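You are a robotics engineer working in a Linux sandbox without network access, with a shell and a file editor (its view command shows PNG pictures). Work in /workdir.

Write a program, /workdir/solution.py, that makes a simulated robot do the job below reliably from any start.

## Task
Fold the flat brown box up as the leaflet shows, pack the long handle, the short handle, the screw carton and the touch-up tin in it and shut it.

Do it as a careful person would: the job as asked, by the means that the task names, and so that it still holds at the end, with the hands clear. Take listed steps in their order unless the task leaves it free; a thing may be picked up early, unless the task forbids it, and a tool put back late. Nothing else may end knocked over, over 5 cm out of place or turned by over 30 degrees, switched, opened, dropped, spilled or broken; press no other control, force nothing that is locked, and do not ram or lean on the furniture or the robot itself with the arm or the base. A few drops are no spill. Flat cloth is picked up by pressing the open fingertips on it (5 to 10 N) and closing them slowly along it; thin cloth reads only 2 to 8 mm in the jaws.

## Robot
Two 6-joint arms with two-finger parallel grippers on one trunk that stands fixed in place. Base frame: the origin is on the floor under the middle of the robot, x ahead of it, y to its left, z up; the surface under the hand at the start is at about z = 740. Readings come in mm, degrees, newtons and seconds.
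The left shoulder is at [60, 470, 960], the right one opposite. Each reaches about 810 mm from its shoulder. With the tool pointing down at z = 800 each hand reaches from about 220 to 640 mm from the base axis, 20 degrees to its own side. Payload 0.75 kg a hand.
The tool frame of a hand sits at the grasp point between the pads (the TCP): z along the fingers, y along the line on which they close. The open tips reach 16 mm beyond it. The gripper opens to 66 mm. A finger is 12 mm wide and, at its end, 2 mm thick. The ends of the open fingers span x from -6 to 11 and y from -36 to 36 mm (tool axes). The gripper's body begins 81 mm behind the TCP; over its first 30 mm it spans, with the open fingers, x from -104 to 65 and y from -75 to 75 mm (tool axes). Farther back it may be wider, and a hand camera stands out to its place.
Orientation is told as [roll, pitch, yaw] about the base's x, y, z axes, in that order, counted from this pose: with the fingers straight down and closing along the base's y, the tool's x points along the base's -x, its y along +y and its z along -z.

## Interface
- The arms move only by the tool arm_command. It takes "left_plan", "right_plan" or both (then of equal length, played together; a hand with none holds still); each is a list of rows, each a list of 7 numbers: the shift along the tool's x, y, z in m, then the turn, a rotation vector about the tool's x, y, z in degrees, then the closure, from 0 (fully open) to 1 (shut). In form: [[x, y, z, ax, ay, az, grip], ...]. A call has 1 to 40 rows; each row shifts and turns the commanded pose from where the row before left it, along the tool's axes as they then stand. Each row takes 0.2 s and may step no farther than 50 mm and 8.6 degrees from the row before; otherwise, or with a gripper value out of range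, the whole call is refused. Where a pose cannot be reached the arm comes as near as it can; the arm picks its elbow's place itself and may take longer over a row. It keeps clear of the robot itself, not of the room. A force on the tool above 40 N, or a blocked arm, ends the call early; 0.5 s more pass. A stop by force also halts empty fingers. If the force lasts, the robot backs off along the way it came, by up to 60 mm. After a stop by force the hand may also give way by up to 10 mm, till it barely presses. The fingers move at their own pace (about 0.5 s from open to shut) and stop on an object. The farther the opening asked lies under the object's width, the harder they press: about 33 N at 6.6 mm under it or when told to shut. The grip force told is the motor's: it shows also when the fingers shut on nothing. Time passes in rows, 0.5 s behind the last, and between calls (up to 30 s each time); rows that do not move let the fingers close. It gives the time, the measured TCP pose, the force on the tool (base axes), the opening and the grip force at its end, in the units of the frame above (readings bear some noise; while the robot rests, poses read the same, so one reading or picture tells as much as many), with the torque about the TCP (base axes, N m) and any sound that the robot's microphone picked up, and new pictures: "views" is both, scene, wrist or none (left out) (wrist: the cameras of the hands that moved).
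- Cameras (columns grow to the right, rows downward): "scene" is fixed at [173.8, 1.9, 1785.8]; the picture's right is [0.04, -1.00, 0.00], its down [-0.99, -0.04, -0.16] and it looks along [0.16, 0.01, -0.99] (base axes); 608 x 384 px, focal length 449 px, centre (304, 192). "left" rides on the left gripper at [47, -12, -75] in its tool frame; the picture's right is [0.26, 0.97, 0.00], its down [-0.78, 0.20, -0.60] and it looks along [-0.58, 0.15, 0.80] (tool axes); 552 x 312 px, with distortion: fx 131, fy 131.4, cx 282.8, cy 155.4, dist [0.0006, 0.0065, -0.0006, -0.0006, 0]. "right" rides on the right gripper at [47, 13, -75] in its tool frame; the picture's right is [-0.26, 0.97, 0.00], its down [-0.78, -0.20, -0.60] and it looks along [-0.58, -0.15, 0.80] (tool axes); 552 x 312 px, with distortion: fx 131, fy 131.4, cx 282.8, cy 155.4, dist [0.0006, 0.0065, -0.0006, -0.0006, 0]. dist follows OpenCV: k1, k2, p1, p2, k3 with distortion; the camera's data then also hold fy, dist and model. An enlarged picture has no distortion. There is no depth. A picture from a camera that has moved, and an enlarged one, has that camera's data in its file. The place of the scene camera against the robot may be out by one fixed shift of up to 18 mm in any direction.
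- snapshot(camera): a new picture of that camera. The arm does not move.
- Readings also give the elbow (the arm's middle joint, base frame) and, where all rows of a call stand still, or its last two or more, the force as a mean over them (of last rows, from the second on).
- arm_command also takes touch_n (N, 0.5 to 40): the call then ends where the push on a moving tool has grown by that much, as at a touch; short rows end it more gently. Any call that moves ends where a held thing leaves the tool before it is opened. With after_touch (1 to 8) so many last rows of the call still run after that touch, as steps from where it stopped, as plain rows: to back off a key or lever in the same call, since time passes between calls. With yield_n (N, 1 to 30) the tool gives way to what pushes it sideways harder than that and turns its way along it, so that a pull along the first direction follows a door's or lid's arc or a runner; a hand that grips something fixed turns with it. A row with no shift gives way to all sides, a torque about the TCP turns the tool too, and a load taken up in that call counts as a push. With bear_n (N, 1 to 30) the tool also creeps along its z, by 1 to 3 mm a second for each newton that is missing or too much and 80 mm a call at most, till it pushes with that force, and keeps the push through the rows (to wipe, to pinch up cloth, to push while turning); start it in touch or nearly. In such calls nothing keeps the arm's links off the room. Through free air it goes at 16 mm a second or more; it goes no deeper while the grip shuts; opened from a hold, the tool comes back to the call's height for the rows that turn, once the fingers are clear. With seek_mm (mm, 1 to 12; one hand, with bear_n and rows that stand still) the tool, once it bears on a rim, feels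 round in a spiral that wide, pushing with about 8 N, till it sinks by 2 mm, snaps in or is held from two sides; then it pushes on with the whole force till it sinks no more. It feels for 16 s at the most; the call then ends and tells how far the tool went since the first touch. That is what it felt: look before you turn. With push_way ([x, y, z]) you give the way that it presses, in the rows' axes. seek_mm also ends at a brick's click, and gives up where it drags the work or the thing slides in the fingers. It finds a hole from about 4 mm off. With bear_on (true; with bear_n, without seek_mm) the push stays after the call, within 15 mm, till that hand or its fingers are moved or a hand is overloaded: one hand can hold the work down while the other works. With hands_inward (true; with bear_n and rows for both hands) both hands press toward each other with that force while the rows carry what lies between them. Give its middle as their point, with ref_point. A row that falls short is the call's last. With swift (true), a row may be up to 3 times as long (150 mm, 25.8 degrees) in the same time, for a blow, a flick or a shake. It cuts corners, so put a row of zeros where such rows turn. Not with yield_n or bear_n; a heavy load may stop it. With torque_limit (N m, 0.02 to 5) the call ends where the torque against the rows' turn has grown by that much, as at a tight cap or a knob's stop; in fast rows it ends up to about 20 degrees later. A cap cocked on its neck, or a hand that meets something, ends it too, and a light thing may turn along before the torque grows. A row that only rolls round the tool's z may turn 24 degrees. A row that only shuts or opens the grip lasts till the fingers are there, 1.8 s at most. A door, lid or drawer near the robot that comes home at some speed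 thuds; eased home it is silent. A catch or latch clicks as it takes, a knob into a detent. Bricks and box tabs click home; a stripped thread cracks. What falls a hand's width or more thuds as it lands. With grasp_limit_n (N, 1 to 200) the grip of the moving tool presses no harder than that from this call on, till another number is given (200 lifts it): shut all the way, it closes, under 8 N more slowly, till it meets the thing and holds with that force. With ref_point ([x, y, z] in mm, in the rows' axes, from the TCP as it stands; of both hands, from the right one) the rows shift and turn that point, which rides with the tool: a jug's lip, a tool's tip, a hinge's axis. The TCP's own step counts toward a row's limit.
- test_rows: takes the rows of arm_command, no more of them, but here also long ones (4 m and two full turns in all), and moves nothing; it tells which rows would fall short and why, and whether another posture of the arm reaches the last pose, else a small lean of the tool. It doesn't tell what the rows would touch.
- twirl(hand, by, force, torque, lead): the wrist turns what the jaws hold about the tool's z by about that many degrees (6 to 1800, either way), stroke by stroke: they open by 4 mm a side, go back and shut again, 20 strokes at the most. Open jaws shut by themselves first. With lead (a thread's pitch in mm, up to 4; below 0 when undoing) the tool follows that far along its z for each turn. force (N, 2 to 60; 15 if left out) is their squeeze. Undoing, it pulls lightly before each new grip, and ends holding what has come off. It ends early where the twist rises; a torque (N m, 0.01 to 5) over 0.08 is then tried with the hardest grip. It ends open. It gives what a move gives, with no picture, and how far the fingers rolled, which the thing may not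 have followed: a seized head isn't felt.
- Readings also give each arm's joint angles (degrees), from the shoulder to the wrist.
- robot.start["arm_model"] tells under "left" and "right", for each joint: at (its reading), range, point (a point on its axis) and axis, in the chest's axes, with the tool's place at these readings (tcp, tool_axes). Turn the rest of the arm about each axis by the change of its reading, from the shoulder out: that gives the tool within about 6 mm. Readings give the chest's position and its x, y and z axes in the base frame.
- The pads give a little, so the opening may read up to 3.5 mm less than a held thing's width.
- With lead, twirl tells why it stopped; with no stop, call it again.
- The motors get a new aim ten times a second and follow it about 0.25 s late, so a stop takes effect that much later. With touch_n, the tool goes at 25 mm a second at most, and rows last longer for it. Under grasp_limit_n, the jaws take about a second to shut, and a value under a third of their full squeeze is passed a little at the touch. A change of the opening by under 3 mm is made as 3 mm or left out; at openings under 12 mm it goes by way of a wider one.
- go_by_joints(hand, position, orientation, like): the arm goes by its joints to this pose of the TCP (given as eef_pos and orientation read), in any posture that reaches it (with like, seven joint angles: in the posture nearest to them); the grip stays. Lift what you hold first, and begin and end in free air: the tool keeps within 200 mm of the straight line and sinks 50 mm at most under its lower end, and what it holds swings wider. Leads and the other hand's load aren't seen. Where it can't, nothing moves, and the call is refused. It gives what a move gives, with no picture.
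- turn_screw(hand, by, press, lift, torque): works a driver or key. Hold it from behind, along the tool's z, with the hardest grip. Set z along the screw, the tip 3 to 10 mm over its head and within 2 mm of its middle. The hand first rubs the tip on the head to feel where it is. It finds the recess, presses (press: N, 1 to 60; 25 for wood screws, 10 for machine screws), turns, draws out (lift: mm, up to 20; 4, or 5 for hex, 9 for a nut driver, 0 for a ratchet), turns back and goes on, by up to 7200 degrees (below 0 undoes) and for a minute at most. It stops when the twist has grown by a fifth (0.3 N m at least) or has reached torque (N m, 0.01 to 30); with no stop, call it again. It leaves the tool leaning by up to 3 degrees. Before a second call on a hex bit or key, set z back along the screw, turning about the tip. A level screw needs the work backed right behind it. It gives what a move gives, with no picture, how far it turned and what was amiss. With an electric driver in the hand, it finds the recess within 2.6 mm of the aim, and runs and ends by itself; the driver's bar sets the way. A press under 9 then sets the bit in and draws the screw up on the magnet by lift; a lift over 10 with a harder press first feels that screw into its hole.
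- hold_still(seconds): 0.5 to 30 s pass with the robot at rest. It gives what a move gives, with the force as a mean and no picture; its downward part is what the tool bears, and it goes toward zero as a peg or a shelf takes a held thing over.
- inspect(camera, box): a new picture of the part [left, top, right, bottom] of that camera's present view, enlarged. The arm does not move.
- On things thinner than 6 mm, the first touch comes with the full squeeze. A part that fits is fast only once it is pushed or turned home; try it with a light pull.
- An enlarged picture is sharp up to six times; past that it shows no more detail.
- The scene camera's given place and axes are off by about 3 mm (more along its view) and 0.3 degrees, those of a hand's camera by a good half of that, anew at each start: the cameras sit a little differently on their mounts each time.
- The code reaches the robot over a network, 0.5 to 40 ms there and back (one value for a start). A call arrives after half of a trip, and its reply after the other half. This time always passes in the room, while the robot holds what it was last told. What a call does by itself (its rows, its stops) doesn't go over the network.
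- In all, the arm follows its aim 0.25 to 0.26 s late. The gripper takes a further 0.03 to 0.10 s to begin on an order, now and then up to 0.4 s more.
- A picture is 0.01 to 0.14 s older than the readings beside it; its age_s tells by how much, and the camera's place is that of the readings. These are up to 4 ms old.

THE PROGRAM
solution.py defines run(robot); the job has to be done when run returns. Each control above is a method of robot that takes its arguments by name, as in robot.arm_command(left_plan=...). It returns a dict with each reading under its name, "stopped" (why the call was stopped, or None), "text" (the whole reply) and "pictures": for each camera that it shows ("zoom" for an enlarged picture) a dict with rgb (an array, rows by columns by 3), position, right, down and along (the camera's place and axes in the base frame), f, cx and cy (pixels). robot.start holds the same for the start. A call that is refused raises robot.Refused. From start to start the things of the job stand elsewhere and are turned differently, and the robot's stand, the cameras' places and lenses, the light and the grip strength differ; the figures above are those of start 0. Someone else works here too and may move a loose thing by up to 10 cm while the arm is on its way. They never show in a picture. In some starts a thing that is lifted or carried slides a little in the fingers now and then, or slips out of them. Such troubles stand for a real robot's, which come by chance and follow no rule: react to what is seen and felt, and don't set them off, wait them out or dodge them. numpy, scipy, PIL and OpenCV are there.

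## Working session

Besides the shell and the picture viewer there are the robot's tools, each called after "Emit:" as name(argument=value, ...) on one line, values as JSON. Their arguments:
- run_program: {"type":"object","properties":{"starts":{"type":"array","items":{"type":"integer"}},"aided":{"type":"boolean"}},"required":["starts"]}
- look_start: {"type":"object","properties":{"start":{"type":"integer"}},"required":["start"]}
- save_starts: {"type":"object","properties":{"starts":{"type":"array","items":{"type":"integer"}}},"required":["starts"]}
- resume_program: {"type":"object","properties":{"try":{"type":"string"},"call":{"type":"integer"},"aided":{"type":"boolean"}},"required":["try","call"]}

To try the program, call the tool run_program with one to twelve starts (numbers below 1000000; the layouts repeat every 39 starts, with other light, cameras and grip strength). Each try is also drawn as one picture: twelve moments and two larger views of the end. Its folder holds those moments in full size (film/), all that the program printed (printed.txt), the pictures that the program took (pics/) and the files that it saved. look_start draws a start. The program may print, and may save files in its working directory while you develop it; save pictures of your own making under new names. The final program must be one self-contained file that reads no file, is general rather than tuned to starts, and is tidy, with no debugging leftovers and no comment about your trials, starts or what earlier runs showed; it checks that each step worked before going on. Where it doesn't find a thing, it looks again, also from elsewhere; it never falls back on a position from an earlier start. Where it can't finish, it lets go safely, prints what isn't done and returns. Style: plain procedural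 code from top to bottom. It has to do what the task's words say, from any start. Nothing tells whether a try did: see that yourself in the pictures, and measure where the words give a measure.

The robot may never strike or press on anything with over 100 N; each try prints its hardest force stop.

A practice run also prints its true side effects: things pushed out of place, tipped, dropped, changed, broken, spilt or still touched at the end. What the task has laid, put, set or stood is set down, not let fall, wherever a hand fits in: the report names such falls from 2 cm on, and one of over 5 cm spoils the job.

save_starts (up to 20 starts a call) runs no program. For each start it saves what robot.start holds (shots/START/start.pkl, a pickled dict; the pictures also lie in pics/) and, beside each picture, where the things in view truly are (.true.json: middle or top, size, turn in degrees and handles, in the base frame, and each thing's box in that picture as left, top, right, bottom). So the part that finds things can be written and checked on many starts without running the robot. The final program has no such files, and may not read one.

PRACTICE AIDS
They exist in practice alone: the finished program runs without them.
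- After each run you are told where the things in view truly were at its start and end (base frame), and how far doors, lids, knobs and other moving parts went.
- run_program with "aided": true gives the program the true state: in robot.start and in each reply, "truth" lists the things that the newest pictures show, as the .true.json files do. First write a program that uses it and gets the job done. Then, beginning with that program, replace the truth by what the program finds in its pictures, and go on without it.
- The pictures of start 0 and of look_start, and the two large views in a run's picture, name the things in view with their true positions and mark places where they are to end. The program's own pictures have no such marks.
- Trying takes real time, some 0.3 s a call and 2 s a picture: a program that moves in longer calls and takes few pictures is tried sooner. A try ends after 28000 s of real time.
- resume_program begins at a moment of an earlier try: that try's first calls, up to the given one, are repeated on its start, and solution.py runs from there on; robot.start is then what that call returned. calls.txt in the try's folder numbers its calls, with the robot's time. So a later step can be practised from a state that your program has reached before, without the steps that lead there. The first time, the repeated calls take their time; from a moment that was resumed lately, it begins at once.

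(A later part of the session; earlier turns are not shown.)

```bash
cd /workdir && ls && python3 dev/sum.py 074
```

```text
dev
pics
runs
shots
solution.py
src
src_ctx7
src_ctx8
start0
== 074_start40
  blank[358.5 80.5 13.2] 1.00; 27:cal True err[-2.7 0.5 0.2]; 32:survey long [376 -168]err[-1 4 0] short[262 -308]err[-1 4 1] screw[566 -360]err[0 6 2] touch[467 -237]err[0 6 0]; 36: long [1 2 0]; 46:move_part ; 54:slide_blan @387,30,2; blank[386.8 30.2 2.0] 1.00; 77:cal True err[-3.5 0.8 0.2]; 81:seen_from_ ; 89:crease_nea nS16/19; 103:fold_over nS84/85@389,36,0; 111:crease_sid fS25/27; 125:fold_over fS83/84@393,38,0; 135:fold_ear nfe86/85; 145:fold_ear ffe80/76; 155:fold_ear nbe85/88; 165:fold_ear fbe80/84; 173:crease_fro F20/26; 200:roll_front F89/89 T90/80 I89/100@392,36,0; 207:seat_front @392,36,0; 215:pinch_back nbe97/93; 223:pinch_back fbe95/97; 229:carry_tray @386,-51,0; 237:crease_sid nW18/19; 251:fold_over nW97/95@390,-54,0; 259:crease_sid fW23/34; 273:fold_over fW98/99@402,-56,-2; 280:seat_front T89/80@402,-56,-2; 292:fold_flap P67/67; 299:seat_front T88/79@405,-57,-3; 304:survey long [-1 5 0] short[-1 3 1] screw[-1 6 -2] touch[-0 8 0]; 308: long [-1 1 0]; 317:move_part ; 321: short[-0 0 0]; 331:move_part ; 335: screw[2 5 0]; 344:move_part ; 348: touch[1 4 0]; 357:move_part ; 362:survey ; 372:crease_lid B1/22 L-1/0; 390:tuck_flap B88/87 L92/90 P88/88@404,-67,-4; 
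  #! The box is folded, packed and shut.
 
== 074_start48
  blank[480.2 263.2 35.5] 1.00; 27:cal True err[-1.9 -0.5 0.7]; 32:survey long [374 -45]err[2 2 1] short[356 -218]err[4 2 0] screw[546 -21]err[-0 7 10] touch[631 -202]err[3 5 0]; 36: long [2 1 1]; 45: short[2 1 0]; 54: screw[2 2 0]; 63:move_part ; 
  #! 66 slide_blank  L[53 237 20]e[81 226 -0]F[-2 5 22]g0 R[-88 -115 20]e[252 76 -0]F[6 10 14]g0  right hand out of reach, approached as far as the arm can: row 1 (row 1: joint 2 at its end (1 is at the shoulder); short by 6.0 mm an
  
  #! slide_blank: a pose was out of reach
  81:slide_blan @469,272,36; 89:slide_blan @412,60,4; blank[412.5 60.5 4.2] 1.00; 112:cal True err[-2.9 0.6 0.4]; 116:seen_from_ ; 124:slide_blan @390,30,0; 132:crease_nea nS-1/12; 146:fold_over nS-0/3@383,30,0; 154:crease_nea nS-2/10; 168:fold_over nS-0/2@383,32,2; 176:crease_nea nS-1/9; 180: ; 188:crease_nea nS-2/10; 202:fold_over nS-1/1@378,30,3; 
  #! Stopped: the near side stays at 1 degrees. Not done: folding the sides up, folding the ears in, rolling the front wall over, folding the wings up, folding the flap up, packing the parts, shutting the lid.
 
== 074_start53
  blank[442.8 109.5 13.7] 1.00; 27:cal True err[1.8 1.2 0.2]; 32:survey long [394 -118]err[4 3 0] short[557 -297]err[5 5 -1] screw[524 -122]err[6 3 2] touch[613 -44]err[4 3 0]; 36: long [4 3 1]; 45: screw[5 3 0]; 54: touch[5 3 0]; 
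  #! Moving the touch-up tin: the jaws did not close on the touch-up tin
  64:move_part ; 69:survey long [5 3 1] short[5 4 -0] screw[6 6 0] touch[4 4 0]; 73: touch[5 2 0]; 82:move_part ; 90:slide_blan @396,39,2; blank[395.8 39.2 1.6] 1.00; 113:cal True err[-0.6 2.8 -0.1]; 117:seen_from_ ; 125:crease_nea nS-1/10; 139:fold_over nS-0/4@390,40,1; 147:crease_nea nS-2/10; 161:fold_over nS-0/9@384,38,-0; 169:crease_nea nS-2/6; 173: ; 181:crease_nea ; 185: ; 
  #! Stopped: the near side stays at 2 degrees. Not done: folding the sides up, folding the ears in, rolling the front wall over, folding the wings up, folding the flap up, packing the parts, shutting the lid.
 
== 074_start55
  blank[439.2 170.2 -10.1] 1.00; 27:cal True err[0.9 -3.0 -0.4]; 32:survey long [466 -146]err[1 -2 0] short[223 -222]err[1 0 -1] screw[364 -348]err[-2 -0 -1] touch[562 -170]err[-2 -2 0]; 36: long [-1 -6 -1]; 46:move_part ; 54:slide_blan @396,42,-2; blank[396.0 42.2 -2.6] 1.00; 77:cal True err[0.5 -5.2 -0.6]; 81:seen_from_ ; 89:crease_nea nS16/20; 103:fold_over nS84/73@401,46,-5; 117:fold_over nS88/88@405,50,-7; 125:slide_blan @390,30,-1; 133:crease_sid fS26/28; 147:fold_over fS84/82@400,36,-1; 157:fold_ear nfe88/87; 167:fold_ear ffe82/86; 177:fold_ear nbe87/88; 187:fold_ear fbe83/88; 195:crease_fro F19/20; 
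  #! 205 roll_front  L[-15 48 20]e[3 3 -1]F[-3 4 4]g0 R[62 -81 42]e[3 -1 5]F[6 8 2]g25 T=97 I=46 nfe=91 ffe=90 stopped in row 6 (right hand): the held thing left the tool
  221:roll_front F89/91 T84/85 I95/107@402,34,-2; 228:seat_front T90/81@403,35,-2; 236:pinch_back nbe97/93; 244:pinch_back fbe96/103; 250:carry_tray @389,-48,-0; 258:crease_sid nW20/23; 272:fold_over nW98/98@388,-48,-1; 280:crease_sid fW21/21; 294:fold_over fW98/99@397,-47,-2; 301:seat_front T89/80@396,-48,-2; 313:fold_flap P68/66; 320:seat_front @396,-48,-2; 325:survey long [-2 -5 -1] short[1 -2 -0] screw[-3 -2 0] touch[-2 -5 0]; 329: long [-2 -8 -1]; 338:move_part ; 342: short[-3 -2 -1]; 
  #! 343 move_part  l[-10 330 244]e[1 -1 6]F[2 0 -0]g66 R[-159 -184 70]e[1 1 52]F[1 0 3]g45  right hand out of reach, approached as far as the arm can: row 3 (row 3: the arm would meet the robot's body; short by 8.0 mm and 0.0 degre
  
  #! Moving the short handle: a hand would meet the trunk
  354:move_part ; 359:survey short[0 -2 0] screw[-3 -2 -0] touch[-2 -5 0]; 363: short[-4 -2 0]; 
  #! 364 move_part  l[-11 331 237]e[-0 0 -1]F[2 -1 -0]g66 R[-161 -185 24]e[-1 0 6]F[0 2 5]g38  right hand out of reach, approached as far as the arm can: row 8 (row 8: the arm would meet the robot's body; short by 5.0 mm and 0.0 deg
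  
  #! Moving the short handle: a hand would meet the trunk
  375:move_part ; 380:survey short[-0 -2 0] screw[-3 -2 0] touch[-3 -5 0]; 384: short[-3 -2 0]; 
  #! 385 move_part  l[-10 332 238]e[0 1 0]F[1 -1 -1]g66 R[-160 -185 48]e[-0 1 30]F[2 1 4]g38  right hand out of reach, approached as far as the arm can: row 5 (row 5: the arm would meet the robot's body; short by 5.0 mm and 0.0 degr
  
  #! Moving the short handle: a hand would meet the trunk
  396:move_part ; 401:survey short[0 -2 0] screw[-3 -2 0] touch[-2 -5 0]; 405: short[-3 -2 -1]; 
  #! 406 move_part  l[-11 331 237]e[0 1 -1]F[1 -1 -0]g66 R[-160 -186 23]e[-0 -0 5]F[0 1 3]g38  right hand out of reach, approached as far as the arm can: row 8 (row 8: the arm would meet the robot's body; short by 5.0 mm and 0.0 deg
  
  #! Moving the short handle: a hand would meet the trunk
  417:move_part ; 422:survey short[1 -2 -0] screw[-3 -2 0] touch[-2 -6 0]; 426: screw[-6 -6 1]; 
  #! Moving the screw carton: the jaws did not close on the screw carton
  436:move_part ; 441:survey short[0 -2 0] screw[-3 -5 -1] touch[-2 -5 0]; 445: screw[-4 -6 -1]; 454:move_part ; 458: touch[-2 -8 0]; 467:move_part ; 472:survey short[1 -2 -1]; 476: short[-3 -2 0]; 
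  #! 477 move_part  l[-9 333 239]e[0 2 1]F[-0 1 1]g66 R[-159 -180 49]e[0 -1 31]F[1 1 3]g38  right hand out of reach, approached as far as the arm can: row 5 (row 5: the arm would meet the robot's body; short by 4.0 mm and 0.0 degree
  
  #! Moving the short handle: a hand would meet the trunk
  488:move_part ; 493:survey short[1 -2 -1]; 497: short[-3 -2 0]; 
  #! 498 move_part  l[-10 331 237]e[-0 0 -1]F[0 -1 -0]g66 R[-159 -180 24]e[0 -0 6]F[2 2 4]g38  right hand out of reach, approached as far as the arm can: row 8 (row 8: the arm would meet the robot's body; short by 4.0 mm and 0.0 deg
  
  #! Moving the short handle: a hand would meet the trunk
  509:move_part ; 514:survey short[1 -2 -1]; 518: short[-3 -2 -1]; 
  #! 519 move_part  l[-9 332 238]e[1 1 1]F[0 -0 0]g66 R[-160 -180 24]e[-1 -0 6]F[1 1 4]g38  right hand out of reach, approached as far as the arm can: row 8 (row 8: the arm would meet the robot's body; short by 6.0 mm and 0.0 degree
  
  #! Moving the short handle: a hand would meet the trunk
  530:move_part ; 535:survey short[1 -2 -1]; 539: short[-3 -2 -1]; 
  #! 540 move_part  l[-9 331 238]e[-0 1 -0]F[1 -0 -1]g66 R[-159 -180 24]e[-1 1 6]F[1 2 4]g38  right hand out of reach, approached as far as the arm can: row 8 (row 8: the arm would meet the robot's body; short by 5.0 mm and 0.0 degr
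  
  #! Moving the short handle: a hand would meet the trunk
  551:move_part ; 556:survey short[1 -2 -1]; 561:survey short[1 -2 -1]; 565: short[-2 -2 -2]; 
  #! 566 move_part  l[-10 331 238]e[0 1 1]F[0 -0 -0]g66 R[-159 -180 23]e[-1 1 5]F[0 2 2]g38  right hand out of reach, approached as far as the arm can: row 8 (row 8: the arm would meet the robot's body; short by 5.0 mm and 0.0 degre
  
  #! Moving the short handle: a hand would meet the trunk
  577:move_part ; 582:survey short[1 -2 -1]; 586: short[-3 -2 0]; 
  #! 587 move_part  l[-10 332 238]e[0 0 0]F[0 0 0]g66 R[-159 -180 25]e[0 -0 7]F[1 1 4]g38  right hand out of reach, approached as far as the arm can: row 8 (row 8: the arm would meet the robot's body; short by 5.0 mm and 0.0 degrees
  
  #! Moving the short handle: a hand would meet the trunk
  598:move_part ; 603:survey short[0 -2 0]; 607: short[-3 -2 0]; 
  #! 608 move_part  l[-10 331 238]e[0 0 -0]F[1 -1 -1]g66 R[-159 -180 24]e[1 0 6]F[1 1 3]g38  right hand out of reach, approached as far as the arm can: row 8 (row 8: the arm would meet the robot's body; short by 6.0 mm and 0.0 degre
  
  #! Moving the short handle: a hand would meet the trunk
  619:move_part ; 624:survey short[1 -2 -1]; 628: short[-3 -2 -1]; 
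  #! 629 move_part  l[-10 331 238]e[0 0 -0]F[0 -0 0]g66 R[-159 -180 24]e[-0 -0 6]F[1 3 4]g38  right hand out of reach, approached as far as the arm can: row 8 (row 8: the arm would meet the robot's body; short by 6.0 mm and 0.0 degr
  
  #! Moving the short handle: a hand would meet the trunk
  640:move_part ; 645:survey short[0 -2 0]; 
  #! Stopped: could not pack the short handle. Not done: packing the parts, shutting the lid.
 
== 074_start60
  blank[427.5 79.8 -2.4] 0.99; 27:cal True err[-7.5 2.8 0.2]; 32:survey long [463 -122]err[-5 4 0] short[384 -230]err[-3 7 1] screw[603 -77]err[-5 8 2] touch[464 -250]err[-2 6 0]; 36: long [-5 4 0]; 46: short[-1 4 0]; 55: screw[-6 8 0]; 65:move_part ; 73:slide_blan @392,36,-0; blank[392.0 35.8 -0.5] 1.00; 96:cal True err[-6.4 2.5 0.2]; 100:seen_from_ ; 108:crease_nea nS16/24; 122:fold_over nS84/86@397,40,-2; 130:crease_sid fS26/39; 144:fold_over fS83/85@408,42,-1; 154:fold_ear nfe87/86; 164:fold_ear ffe82/85; 174:fold_ear nbe84/87; 184:fold_ear fbe81/82; 192:crease_fro F19/22; 
  #! 202 roll_front  L[-18 48 20]e[-0 4 -1]F[-2 3 7]g0 R[61 -79 45]e[2 1 8]F[7 6 2]g25 nfe=90 F=88 T=96 I=45 fS=90 ffe=90 stopped in row 6 (right hand): the held thing left the tool
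  218:roll_front F89/87 T89/78 I90/100@412,39,-1; 225:seat_front T90/81@413,40,-0; 233:pinch_back nbe96/93; 241:pinch_back fbe95/102; 247:carry_tray @386,-50,0; 255:crease_sid nW-1/9; 259: ; 267:crease_sid nW1/14; 281:fold_over @388,-54,-0; 289:crease_sid ; 303:fold_over @390,-56,-0; 311:crease_sid nW9/20; 325:fold_over nW50/50@393,-60,0; 
  #! Stopped: the near wing stays at 50 degrees. Not done: folding the wings up, folding the flap up, packing the parts, shutting the lid.
 
== 074_start61
  blank[406.8 97.8 -10.8] 0.99; 27:cal True err[0.4 5.6 0.2]; 32:survey long [337 -192]err[3 9 -0] short[377 -343]err[4 9 0] screw[524 -126]err[3 10 -1] touch[478 -222]err[3 10 0]; 36: long [4 6 -0]; 46: screw[4 7 0]; 55:move_part ; 63:slide_blan @397,42,-4; blank[396.5 41.5 -4.0] 1.00; 86:cal True err[-0.3 5.2 -0.1]; 90:seen_from_ ; 98:crease_nea nS16/19; 112:fold_over nS84/84@400,46,-6; 120:slide_blan @390,30,-1; 128:crease_sid fS26/37; 142:fold_over fS85/87@398,36,-1; 152:fold_ear nfe87/88; 162:fold_ear ffe85/87; 172:fold_ear nbe88/88; 182:fold_ear fbe83/86; 190:crease_fro F20/24; 
  #! 199 roll_front  L[-18 46 21]e[-1 2 0]F[0 0 2]g0 R[60 -80 41]e[1 -2 -1]F[-8 -10 -1]g25 F=90 T=98 nfe=91 I=47 ffe=90 stopped in row 6 (right hand): the held thing left the tool
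  
  #! 201 roll_front  L[-18 46 21]e[-0 2 0]F[1 0 4]g0 R[60 -80 40]e[1 1 3]F[-2 -4 -1]g26 F=88 T=95 I=53 stopped in row 6 (right hand): the held thing left the tool
  
  #! 202 roll_front  L[-17 45 21]e[0 1 0]F[3 -2 3]g0 R[60 -80 39]e[1 -0 2]F[-8 -9 -2]g25  stopped in row 1 (right hand): the held thing left the tool
  217:roll_front F89/89 T89/80 I90/100@402,35,-1; 224:seat_front @402,36,-1; 232:pinch_back nbe97/93 fbe82/93; 240:pinch_back fbe96/100; 246:carry_tray @387,-50,0; 254:crease_sid nW19/24; 268:fold_over nW98/93@388,-52,-1; 276:crease_sid fW22/28; 290:fold_over fW98/100@396,-51,-2; 297:seat_front T88/80@396,-51,-2; 309:fold_flap P67/69; 316:seat_front @398,-50,-3; 321:survey long [1 8 0] short[2 8 0] screw[2 9 0] touch[2 10 0]; 325: long [2 5 0]; 334:move_part ; 338: short[4 6 -0]; 347:move_part ; 351: screw[1 7 0]; 
  #! Moving the screw carton: the jaws did not close on the screw carton
  361:move_part ; 366:survey screw[3 9 -1] touch[2 8 0]; 370: screw[3 8 -1]; 380:move_part ; 384: touch[3 7 0]; 393:move_part ; 398:survey ; 408:crease_lid B2/22 L-1/0; 426:tuck_flap B89/90 L93/89 P87/88@398,-56,-2; 
  #! The box is folded, packed and shut.
 
```

```bash
cd /workdir && wc -l src/*.py && cat src/a_base.py src/b_arms.py
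```

```text
  122 src/a_base.py
  234 src/b_arms.py
  470 src/c_see.py
  221 src/d_parts.py
  385 src/e_fold.py
  149 src/f_run.py
 1581 total
"""Fold the flat mailer box, pack the two handles, the screw carton and the tin in it, and shut it.

Lengths are in mm, angles in degrees, forces in N. The box frame has its origin on the table under the
middle of the box's floor; u runs across the box, away from the robot, and v along it, toward the lid.

The card springs back by nearly half of any fold and is too thin to pinch off the table. So a panel is
first creased by holding it down and tipping the rest of the box up, and then folded well past its angle.
"""
import cv2
import numpy as np
from scipy.ndimage import map_coordinates
from scipy.optimize import least_squares

TABLE = 740.0
SIDE = {'left': 1, 'right': -1}
END = {-1: 'near', 1: 'far'}

state = {}      # the robot, its last reply, the scene camera's pose and what is known of the table
arms = {}       # for each hand: its calibration, its aim and the pose last commanded
box = {}        # the box's place (x, y, yaw) and the angles of its panels
parts = {}      # the place (x, y, yaw) of each part, or None if it is not seen on the table
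packed = set()  # the parts that are in the box


class Trouble(Exception):
    """A move or a step did not go as planned."""


# ---------------------------------------------------------------- geometry

def rot(x=0.0, y=0.0, z=0.0):
    """The rotation with this rotation vector."""
    return cv2.Rodrigues(np.radians(np.array([x, y, z], float)))[0]


def rotvec(rotation):
    return np.degrees(cv2.Rodrigues(np.ascontiguousarray(rotation))[0].ravel())


def cos_sin(angle):
    return np.cos(np.radians(angle)), np.sin(np.radians(angle))


def placed(place, points):
    """Points of a thing that lies on the table at place (x, y, yaw), in the base frame."""
    return np.asarray(points, float) @ rot(z=place[2]).T + [place[0], place[1], TABLE]


def relative(place, points):
    """The reverse of placed."""
    return (np.asarray(points, float) - [place[0], place[1], TABLE]) @ rot(z=place[2])


def prism(outline, height):
    return np.array([(x, y, z) for z in (0, height) for x, y in outline], float)


def rectangle(x0, x1, y0, y1):
    return [(x0, y0), (x1, y0), (x1, y1), (x0, y1)]


# ---------------------------------------------------------------- the box and the parts

def cut_blank():
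    """For each panel: its parent, a point on its hinge, the hinge's axis, and its shape as it lies flat."""
    panels = {}
    for name, parent, axis, (u0, v0), (u1, v1) in (
            ('floor', None, 0, (101.5, -91.5), (101.5, 91.5)),
            ('front wall', 'floor', -1, (102, -91.5), (102, -139.5)),
            ('wall top', 'front wall', -1, (98.3, -139.5), (98.3, -145.8)),
            ('inner wall', 'wall top', -1, (98.3, -145.8), (95.5, -191.8)),
            ('back wall', 'floor', 1, (101, 91.5), (101, 139.5)),
            ('lid', 'back wall', 1, (97, 139.5), (97, 311.7)),
            ('flap', 'lid', 1, (91.3, 311.7), (80.3, 350.7))):
        panels[name] = (parent, (0, v0, 1.5), (axis, 0, 0), prism([(-u0, v0), (u0, v0), (u1, v1), (-u1, v1)], 3))
    for s, end in END.items():
        for name, parent, hinge, axis, outline in (
                ('side', 'floor', (101.5, 0), (0, -s, 0), rectangle(101.5, 148.7, -88.5, 88.5)),
                ('front ear', end + ' side', (0, -88.5), (-1, 0, 0),
                 [(104, -147.6), (136.7, -147.6), (146.7, -127.5), (146.7, -88.5), (104, -88.5)]),
                ('back ear', end + ' side', (0, 88.5), (1, 0, 0),
                 [(104, 88.5), (146.7, 88.5), (146.7, 123), (136.7, 143), (104, 143)]),
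                ('wing', 'lid', (97, 0), (0, -s, 0),
                 [(97, 145.5), (104, 147), (113, 152.5), (121.5, 162), (129.5, 175), (136.3, 189), (136.3, 289),
                  (97, 304.5)])):
            panels[f'{end} {name}'] = (parent, (s * hinge[0], hinge[1], 1.5), axis,
                                       prism([(s * u, v) for u, v in outline], 3))
    return panels


def handle(length, slot):
    end = length / 2
    blocks = [rectangle(-end, end, 4, 20), rectangle(-end, 16 - end, -20, 4), rectangle(end - 16, end, -20, 4)]
    return dict(solids=[prism(block, 16) for block in blocks], squeeze=25, slot=slot,
                grips=[(x, 12, turn, 16) for x in (0, -14, 14) for turn in (0, 180)])


PANELS = cut_blank()
LEAFLET = np.array([(x, y, z) for y in (-210, 210) for x, z in ((0, 0), (145, 265))])

# A grip is (x, y, turn of the jaws, width) in the part's frame; a slot is (u, v) in the box.
PARTS = {
    'long handle': handle(144, (0, 56)),
    'short handle': handle(96, (-27, 3)),
    'screw carton': dict(solids=[prism(rectangle(-28, 28, -17, 17), 20)], squeeze=10, slot=(-20, -47),
                         grips=[(0, 0, 0, 34), (0, 0, 180, 34), (0, 0, 90, 56), (0, 0, -90, 56)]),
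    'touch-up tin': dict(solids=[prism([18 * np.array(cos_sin(a)) for a in range(0, 360, 20)], 22)], squeeze=15,
                         slot=(56, -20), grips=[(0, 0, turn, 36) for turn in range(0, 360, 30)])}


def box_solids(angles):
    """The panels in the box frame, folded to these angles."""
    frames = {None: (np.eye(3), np.zeros(3))}
    solids = []
    for name, (parent, hinge, axis, shape) in PANELS.items():
        turn = rot(*np.multiply(axis, angles[name]))
        rotation, shift = frames[parent]
        frames[name] = rotation @ turn, rotation @ (hinge - turn @ hinge) + shift
        solids.append(shape @ frames[name][0].T + frames[name][1])
    return solids


# ---------------------------------------------------------------- the arms

DOWN = np.diag([-1.0, 1.0, -1.0])
FLANGE = rot(y=-90) @ DOWN
UPPER_ARM = np.array([59.55, 0, 300])
FOREARM, HAND = 300.0, 199.7
REACH = 587                                             # of the wrist, with the elbow still a little bent
LOWEST = np.array([-174, -103, 3, -174, -104, -174])
HIGHEST = np.array([174, 69, 177, 174, 125, 174])
STIFFNESS = np.array([130, 180, 350, 80, 200, 20.0])    # N m per radian
TRUNK = 'a hand would meet the trunk'


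def shoulder(hand):
    return np.array([60, 470 * SIDE[hand], 960.0])


def wrist_of(hand, position, rotation):
    """Where the wrist is for this pose of the tool, counted from the shoulder."""
    return position - HAND * rotation[:, 2] - shoulder(hand)


def lowest_corner(rotation, y=0):
    return np.array([np.interp(rotation[2, 0], [-.05, .05], [8, -2]), y, 16])


def leaning(hand, position, rotation):
    """The pose with the hand leaning about its fingertips toward its shoulder, as far as it must to reach."""
    tips = position + rotation @ lowest_corner(rotation)
    for _ in range(35):
        wrist = wrist_of(hand, position, rotation)
        if np.linalg.norm(wrist) < REACH:
            break
        rotation = rotation @ rot(y=np.sign(wrist @ rotation[:, 0]))
        position = tips - rotation @ lowest_corner(rotation)
    return position, rotation


def forward(hand, joints):
    """The TCP's position and rotation for six joint angles."""
    s = -SIDE[hand]
    waist = rot(z=s * joints[0])
    forearm = waist @ rot(y=joints[1] + joints[2] - 90)
    tool = forearm @ rot(x=s * joints[3]) @ rot(y=joints[4]) @ rot(x=s * joints[5]) @ FLANGE
    return shoulder(hand) + waist @ rot(y=joints[1]) @ UPPER_ARM + FOREARM * forearm[:, 0] + HAND * tool[:, 2], tool


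def inverse(hand, position, rotation):
    """The joint angles for a pose, elbow up, or None if it is too far."""
    s = -SIDE[hand]
    wrist = wrist_of(hand, position, rotation)
    upper, span = np.linalg.norm(UPPER_ARM), np.linalg.norm(wrist)
    if not 60 < span < upper + FOREARM - 1:
        return None
    waist, rise = np.degrees([np.arctan2(wrist[1], wrist[0]), np.arcsin(wrist[2] / span)])
    at_shoulder = np.degrees(np.arccos((upper ** 2 + span ** 2 - FOREARM ** 2) / (2 * upper * span)))
    pitch = np.degrees(np.arccos((FOREARM ** 2 + span ** 2 - upper ** 2) / (2 * FOREARM * span))) - rise
    lift = np.degrees(np.arctan2(UPPER_ARM[2], UPPER_ARM[0])) - rise - at_shoulder
    rest = (rot(z=waist) @ rot(y=pitch)).T @ rotation @ FLANGE.T
    roll, bend, twist = np.degrees([np.arctan2(rest[1, 0], -rest[2, 0]), np.arccos(np.clip(rest[0, 0], -1, 1)),
                                    np.arctan2(rest[0, 1], rest[0, 2])])
    return np.array([s * waist, lift, pitch + 90 - lift, s * roll, bend, s * twist])


def joints_for(hand, position, rotation):
    """What the motors have to read for the tool to be truly at this pose, or None if they cannot."""
    joints = inverse(hand, position, rotation)
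    if joints is None:
        return None
    joints = joints - arms[hand]['offsets']
    return joints if (joints > LOWEST).all() and (joints < HIGHEST).all() else None


def read_joints(hand):
    reply = state['reply']
    roll, pitch, yaw = reply[hand + '_orientation']
    return inverse(hand, np.array(reply[hand + '_eef_pos']), rot(z=yaw) @ rot(y=pitch) @ rot(x=roll) @ DOWN)


def true_pose(hand, joints):
    return forward(hand, joints + arms[hand]['offsets'])


def aim(hand):
    return true_pose(hand, arms[hand]['joints'])


def gap_of(hand):
    return state['reply'][hand + '_finger_gap']


def lag_of(hand):
    """How far the tool is from its aim, in the box's axes."""
    return (true_pose(hand, read_joints(hand))[0] - aim(hand)[0]) @ rot(z=box['place'][2])


def play_and_sag(joints):
    """By how much each soft joint trails its command, from friction and from the arm's weight."""
    (c, s), forearm = cos_sin(joints[1]), cos_sin(joints[1] + joints[2])[1]
    tool = forward('right', np.r_[0, joints[1:]])[1][0, 2]
    load = (UPPER_ARM[0] * c + UPPER_ARM[2] * s + 180 * forearm + 50 * tool) / 400
    return np.array([.19, .48 + .7 * load, .45, .2, .22, .2]), np.array([-.09, -1.5 * load, -.2, .28, -.23, -.08])


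def next_row(hand, joints, gap, push):
    """The row that brings the soft arm to these joint angles and makes it press with the force push."""
    arm = arms[hand]
    play, sag = play_and_sag(joints)
    strain = np.zeros(6)
    if push.any():
        here = forward(hand, joints)[0]
        levers = np.array([forward(hand, joints + .01 * unit)[0] - here for unit in np.eye(6)]) / np.radians(10)
        strain = np.degrees(levers @ push / STIFFNESS)
    lead = np.clip(arm['lead'] + 3 * (joints - arm['joints']) + 1.5 * (strain - arm['strain']), -play, play)
    position, rotation = forward(hand, joints + strain + lead + sag)
    start, axes = arm['command']
    shift, turn = (position - start) @ axes, rotvec(axes.T @ rotation)
    share = 1 / max(1, np.linalg.norm(shift) / 49, np.linalg.norm(turn) / 8.5)
    arm.update(joints=joints, gap=gap, push=push, strain=strain, lead=lead,
               command=(start + axes @ shift * share, axes @ rot(*turn * share)))
    return [float(x) for x in (*shift * share / 1000, *turn * share, np.clip(1 - gap / 66, 0, 1))]


def come_to_rest(hand, joints, command):
    arms[hand].update(joints=joints, command=command, lead=np.zeros(6), strain=np.zeros(6), push=np.zeros(3))


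def lay_track(ways, step, turn):
    """Cut the hands' ways into rows of (joints, gap, push); a hand whose way is shorter waits at its end."""
    last = {hand: (*aim(hand), arms[hand]['gap'], arms[hand]['push']) for hand in ways}
    track = []
    for i in range(max(len(way) for way in ways.values())):
        goal, ends, count = {}, {}, 1
        for hand, way in ways.items():
            position, rotation, gap, push = way[min(i, len(way) - 1)]
            goal[hand] = *leaning(hand, position, rotation), gap, push
            ends[hand] = [inverse(hand, *point[:2]) for point in (last[hand], goal[hand])]
            if ends[hand][1] is None:
                raise Trouble(f'the {hand} hand cannot reach that far')
            angle = np.linalg.norm(rotvec(last[hand][1].T @ goal[hand][1]))
            twist = abs(ends[hand][1][5] - ends[hand][0][5])
            count = max(count, np.linalg.norm(goal[hand][0] - last[hand][0]) / step,
                        (angle if twist < 170 else twist + 60) / turn,
                        np.linalg.norm(goal[hand][3] - last[hand][3]) / 5 - .999)
        for share in np.linspace(0, 1, int(np.ceil(count)) + 1)[1:]:
            track.append({})
            for hand in ways:
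                position, gap, push = (last[hand][k] + (goal[hand][k] - last[hand][k]) * share for k in (0, 2, 3))
                rotation = forward(hand, ends[hand][0] + (ends[hand][1] - ends[hand][0]) * share)[1]
                joints = joints_for(hand, position, rotation)
                if joints is None:
                    raise Trouble(f'the {hand} hand cannot go that way')
                track[-1][hand] = joints, gap, push
        last = goal
    return track


def go(left=(), right=(), step=25, turn=6, rubbing=False, **options):
    """Lead the hands through their waypoints (position, rotation, gap, push).

    With rubbing, card is meant to slide through the jaws, so a stop for a thing leaving the tool is passed over.
    """
    ways = {hand: way for hand, way in (('left', left), ('right', right)) if way}
    track = lay_track(ways, step, turn)
    while track:
        rows = {hand + '_plan': [next_row(hand, *point[hand]) for point in track[:40]] for hand in ways}
        reply = state['reply'] = state['robot'].arm_command(**rows, **options)
        stop, done = reply['stopped'], 40
        if stop or 'out of reach' in reply['text']:
            state['adrift'] = True
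            for hand in SIDE:
                joints = read_joints(hand)
                come_to_rest(hand, joints, forward(hand, joints + play_and_sag(joints)[1]))
            if not (rubbing and stop and 'held thing' in stop):
                raise Trouble(stop or (TRUNK if "robot's body" in reply['text'] else 'a pose was out of reach'))
            done = min(max(1, int(stop.split()[3]) - 1), max(1, len(track) - 1))
        state['clicks'] += str(reply.get('heard')).count('click')
        track = track[done:]


def swing(hand, position, rotation):
    """Go to a pose in free air by the joints, which also makes the commanded pose known exactly."""
    joints = joints_for(hand, *leaning(hand, position, rotation))
    if joints is None:
        raise Trouble(f'the {hand} hand cannot reach that pose')
    position, rotation = forward(hand, joints)
    turned = rotation @ DOWN
    angles = np.degrees([np.arctan2(turned[2, 1], turned[2, 2]), -np.arcsin(turned[2, 0]),
                         np.arctan2(turned[1, 0], turned[0, 0])])
    state['reply'] = state['robot'].go_by_joints(hand=hand, position=position.tolist(), orientation=angles.tolist(),
                                                 like=np.insert(joints, 2, 0).tolist())
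    come_to_rest(hand, joints, (position, rotation))


def waypoint(point, rotation, finger=0, gap=0, push=(0, 0, 0), place=None):
    """The waypoint that puts a fingertip's lowest corner at a point; all is given in the frame of the box (or place).

    finger is 1 or -1 for the pad on that side of the tool's y, 0 for the middle between the pads.
    """
    place = box['place'] if place is None else place
    axes = rot(z=place[2])
    return placed(place, point - rotation @ lowest_corner(rotation, finger * gap / 2)), axes @ rotation, gap, axes @ push


def across(hand, point, tilt=0, lean=25, finger=0, gap=0, push=(0, 0, 0)):
    """A waypoint with the jaws closing along u. The hand tilts toward +u and leans toward its own shoulder."""
    s = SIDE[hand]
    return waypoint(point, rot(y=tilt) @ rot(x=-s * lean) @ rot(z=-s * 90) @ DOWN, s * finger, gap, push)


def along(point, tilt=0, finger=0, gap=0, push=(0, 0, 0)):
    """A waypoint with the jaws closing along v. The hand tilts toward +v."""
    return waypoint(point, rot(x=-tilt) @ DOWN, finger, gap, push)


def stay(hand, gap=None, push=(0, 0, 0), rise=0):
    """A waypoint at the hand's present aim, or above it."""
    position, rotation = aim(hand)
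    return position + [0, 0, rise], rotation, arms[hand]['gap'] if gap is None else gap, rot(z=box['place'][2]) @ push


def let_go():
    """After trouble: loosen whatever is held and take the hands straight up."""
    for rise in (0, 30, 30, 40):
        for hand in SIDE:
            holding = state['reply'][hand + '_grasp_force'] > 3 and gap_of(hand) > 1
            gap = min(66, gap_of(hand) + 20) if holding else arms[hand]['gap']
            if aim(hand)[0][2] < TABLE + 230:
                try:
                    go(**{hand: [stay(hand, gap, rise=rise)] * 2}, step=10, rubbing=True, grasp_limit_n=200)
                except Trouble as trouble:
                    print(f'While letting go: {trouble}')
```

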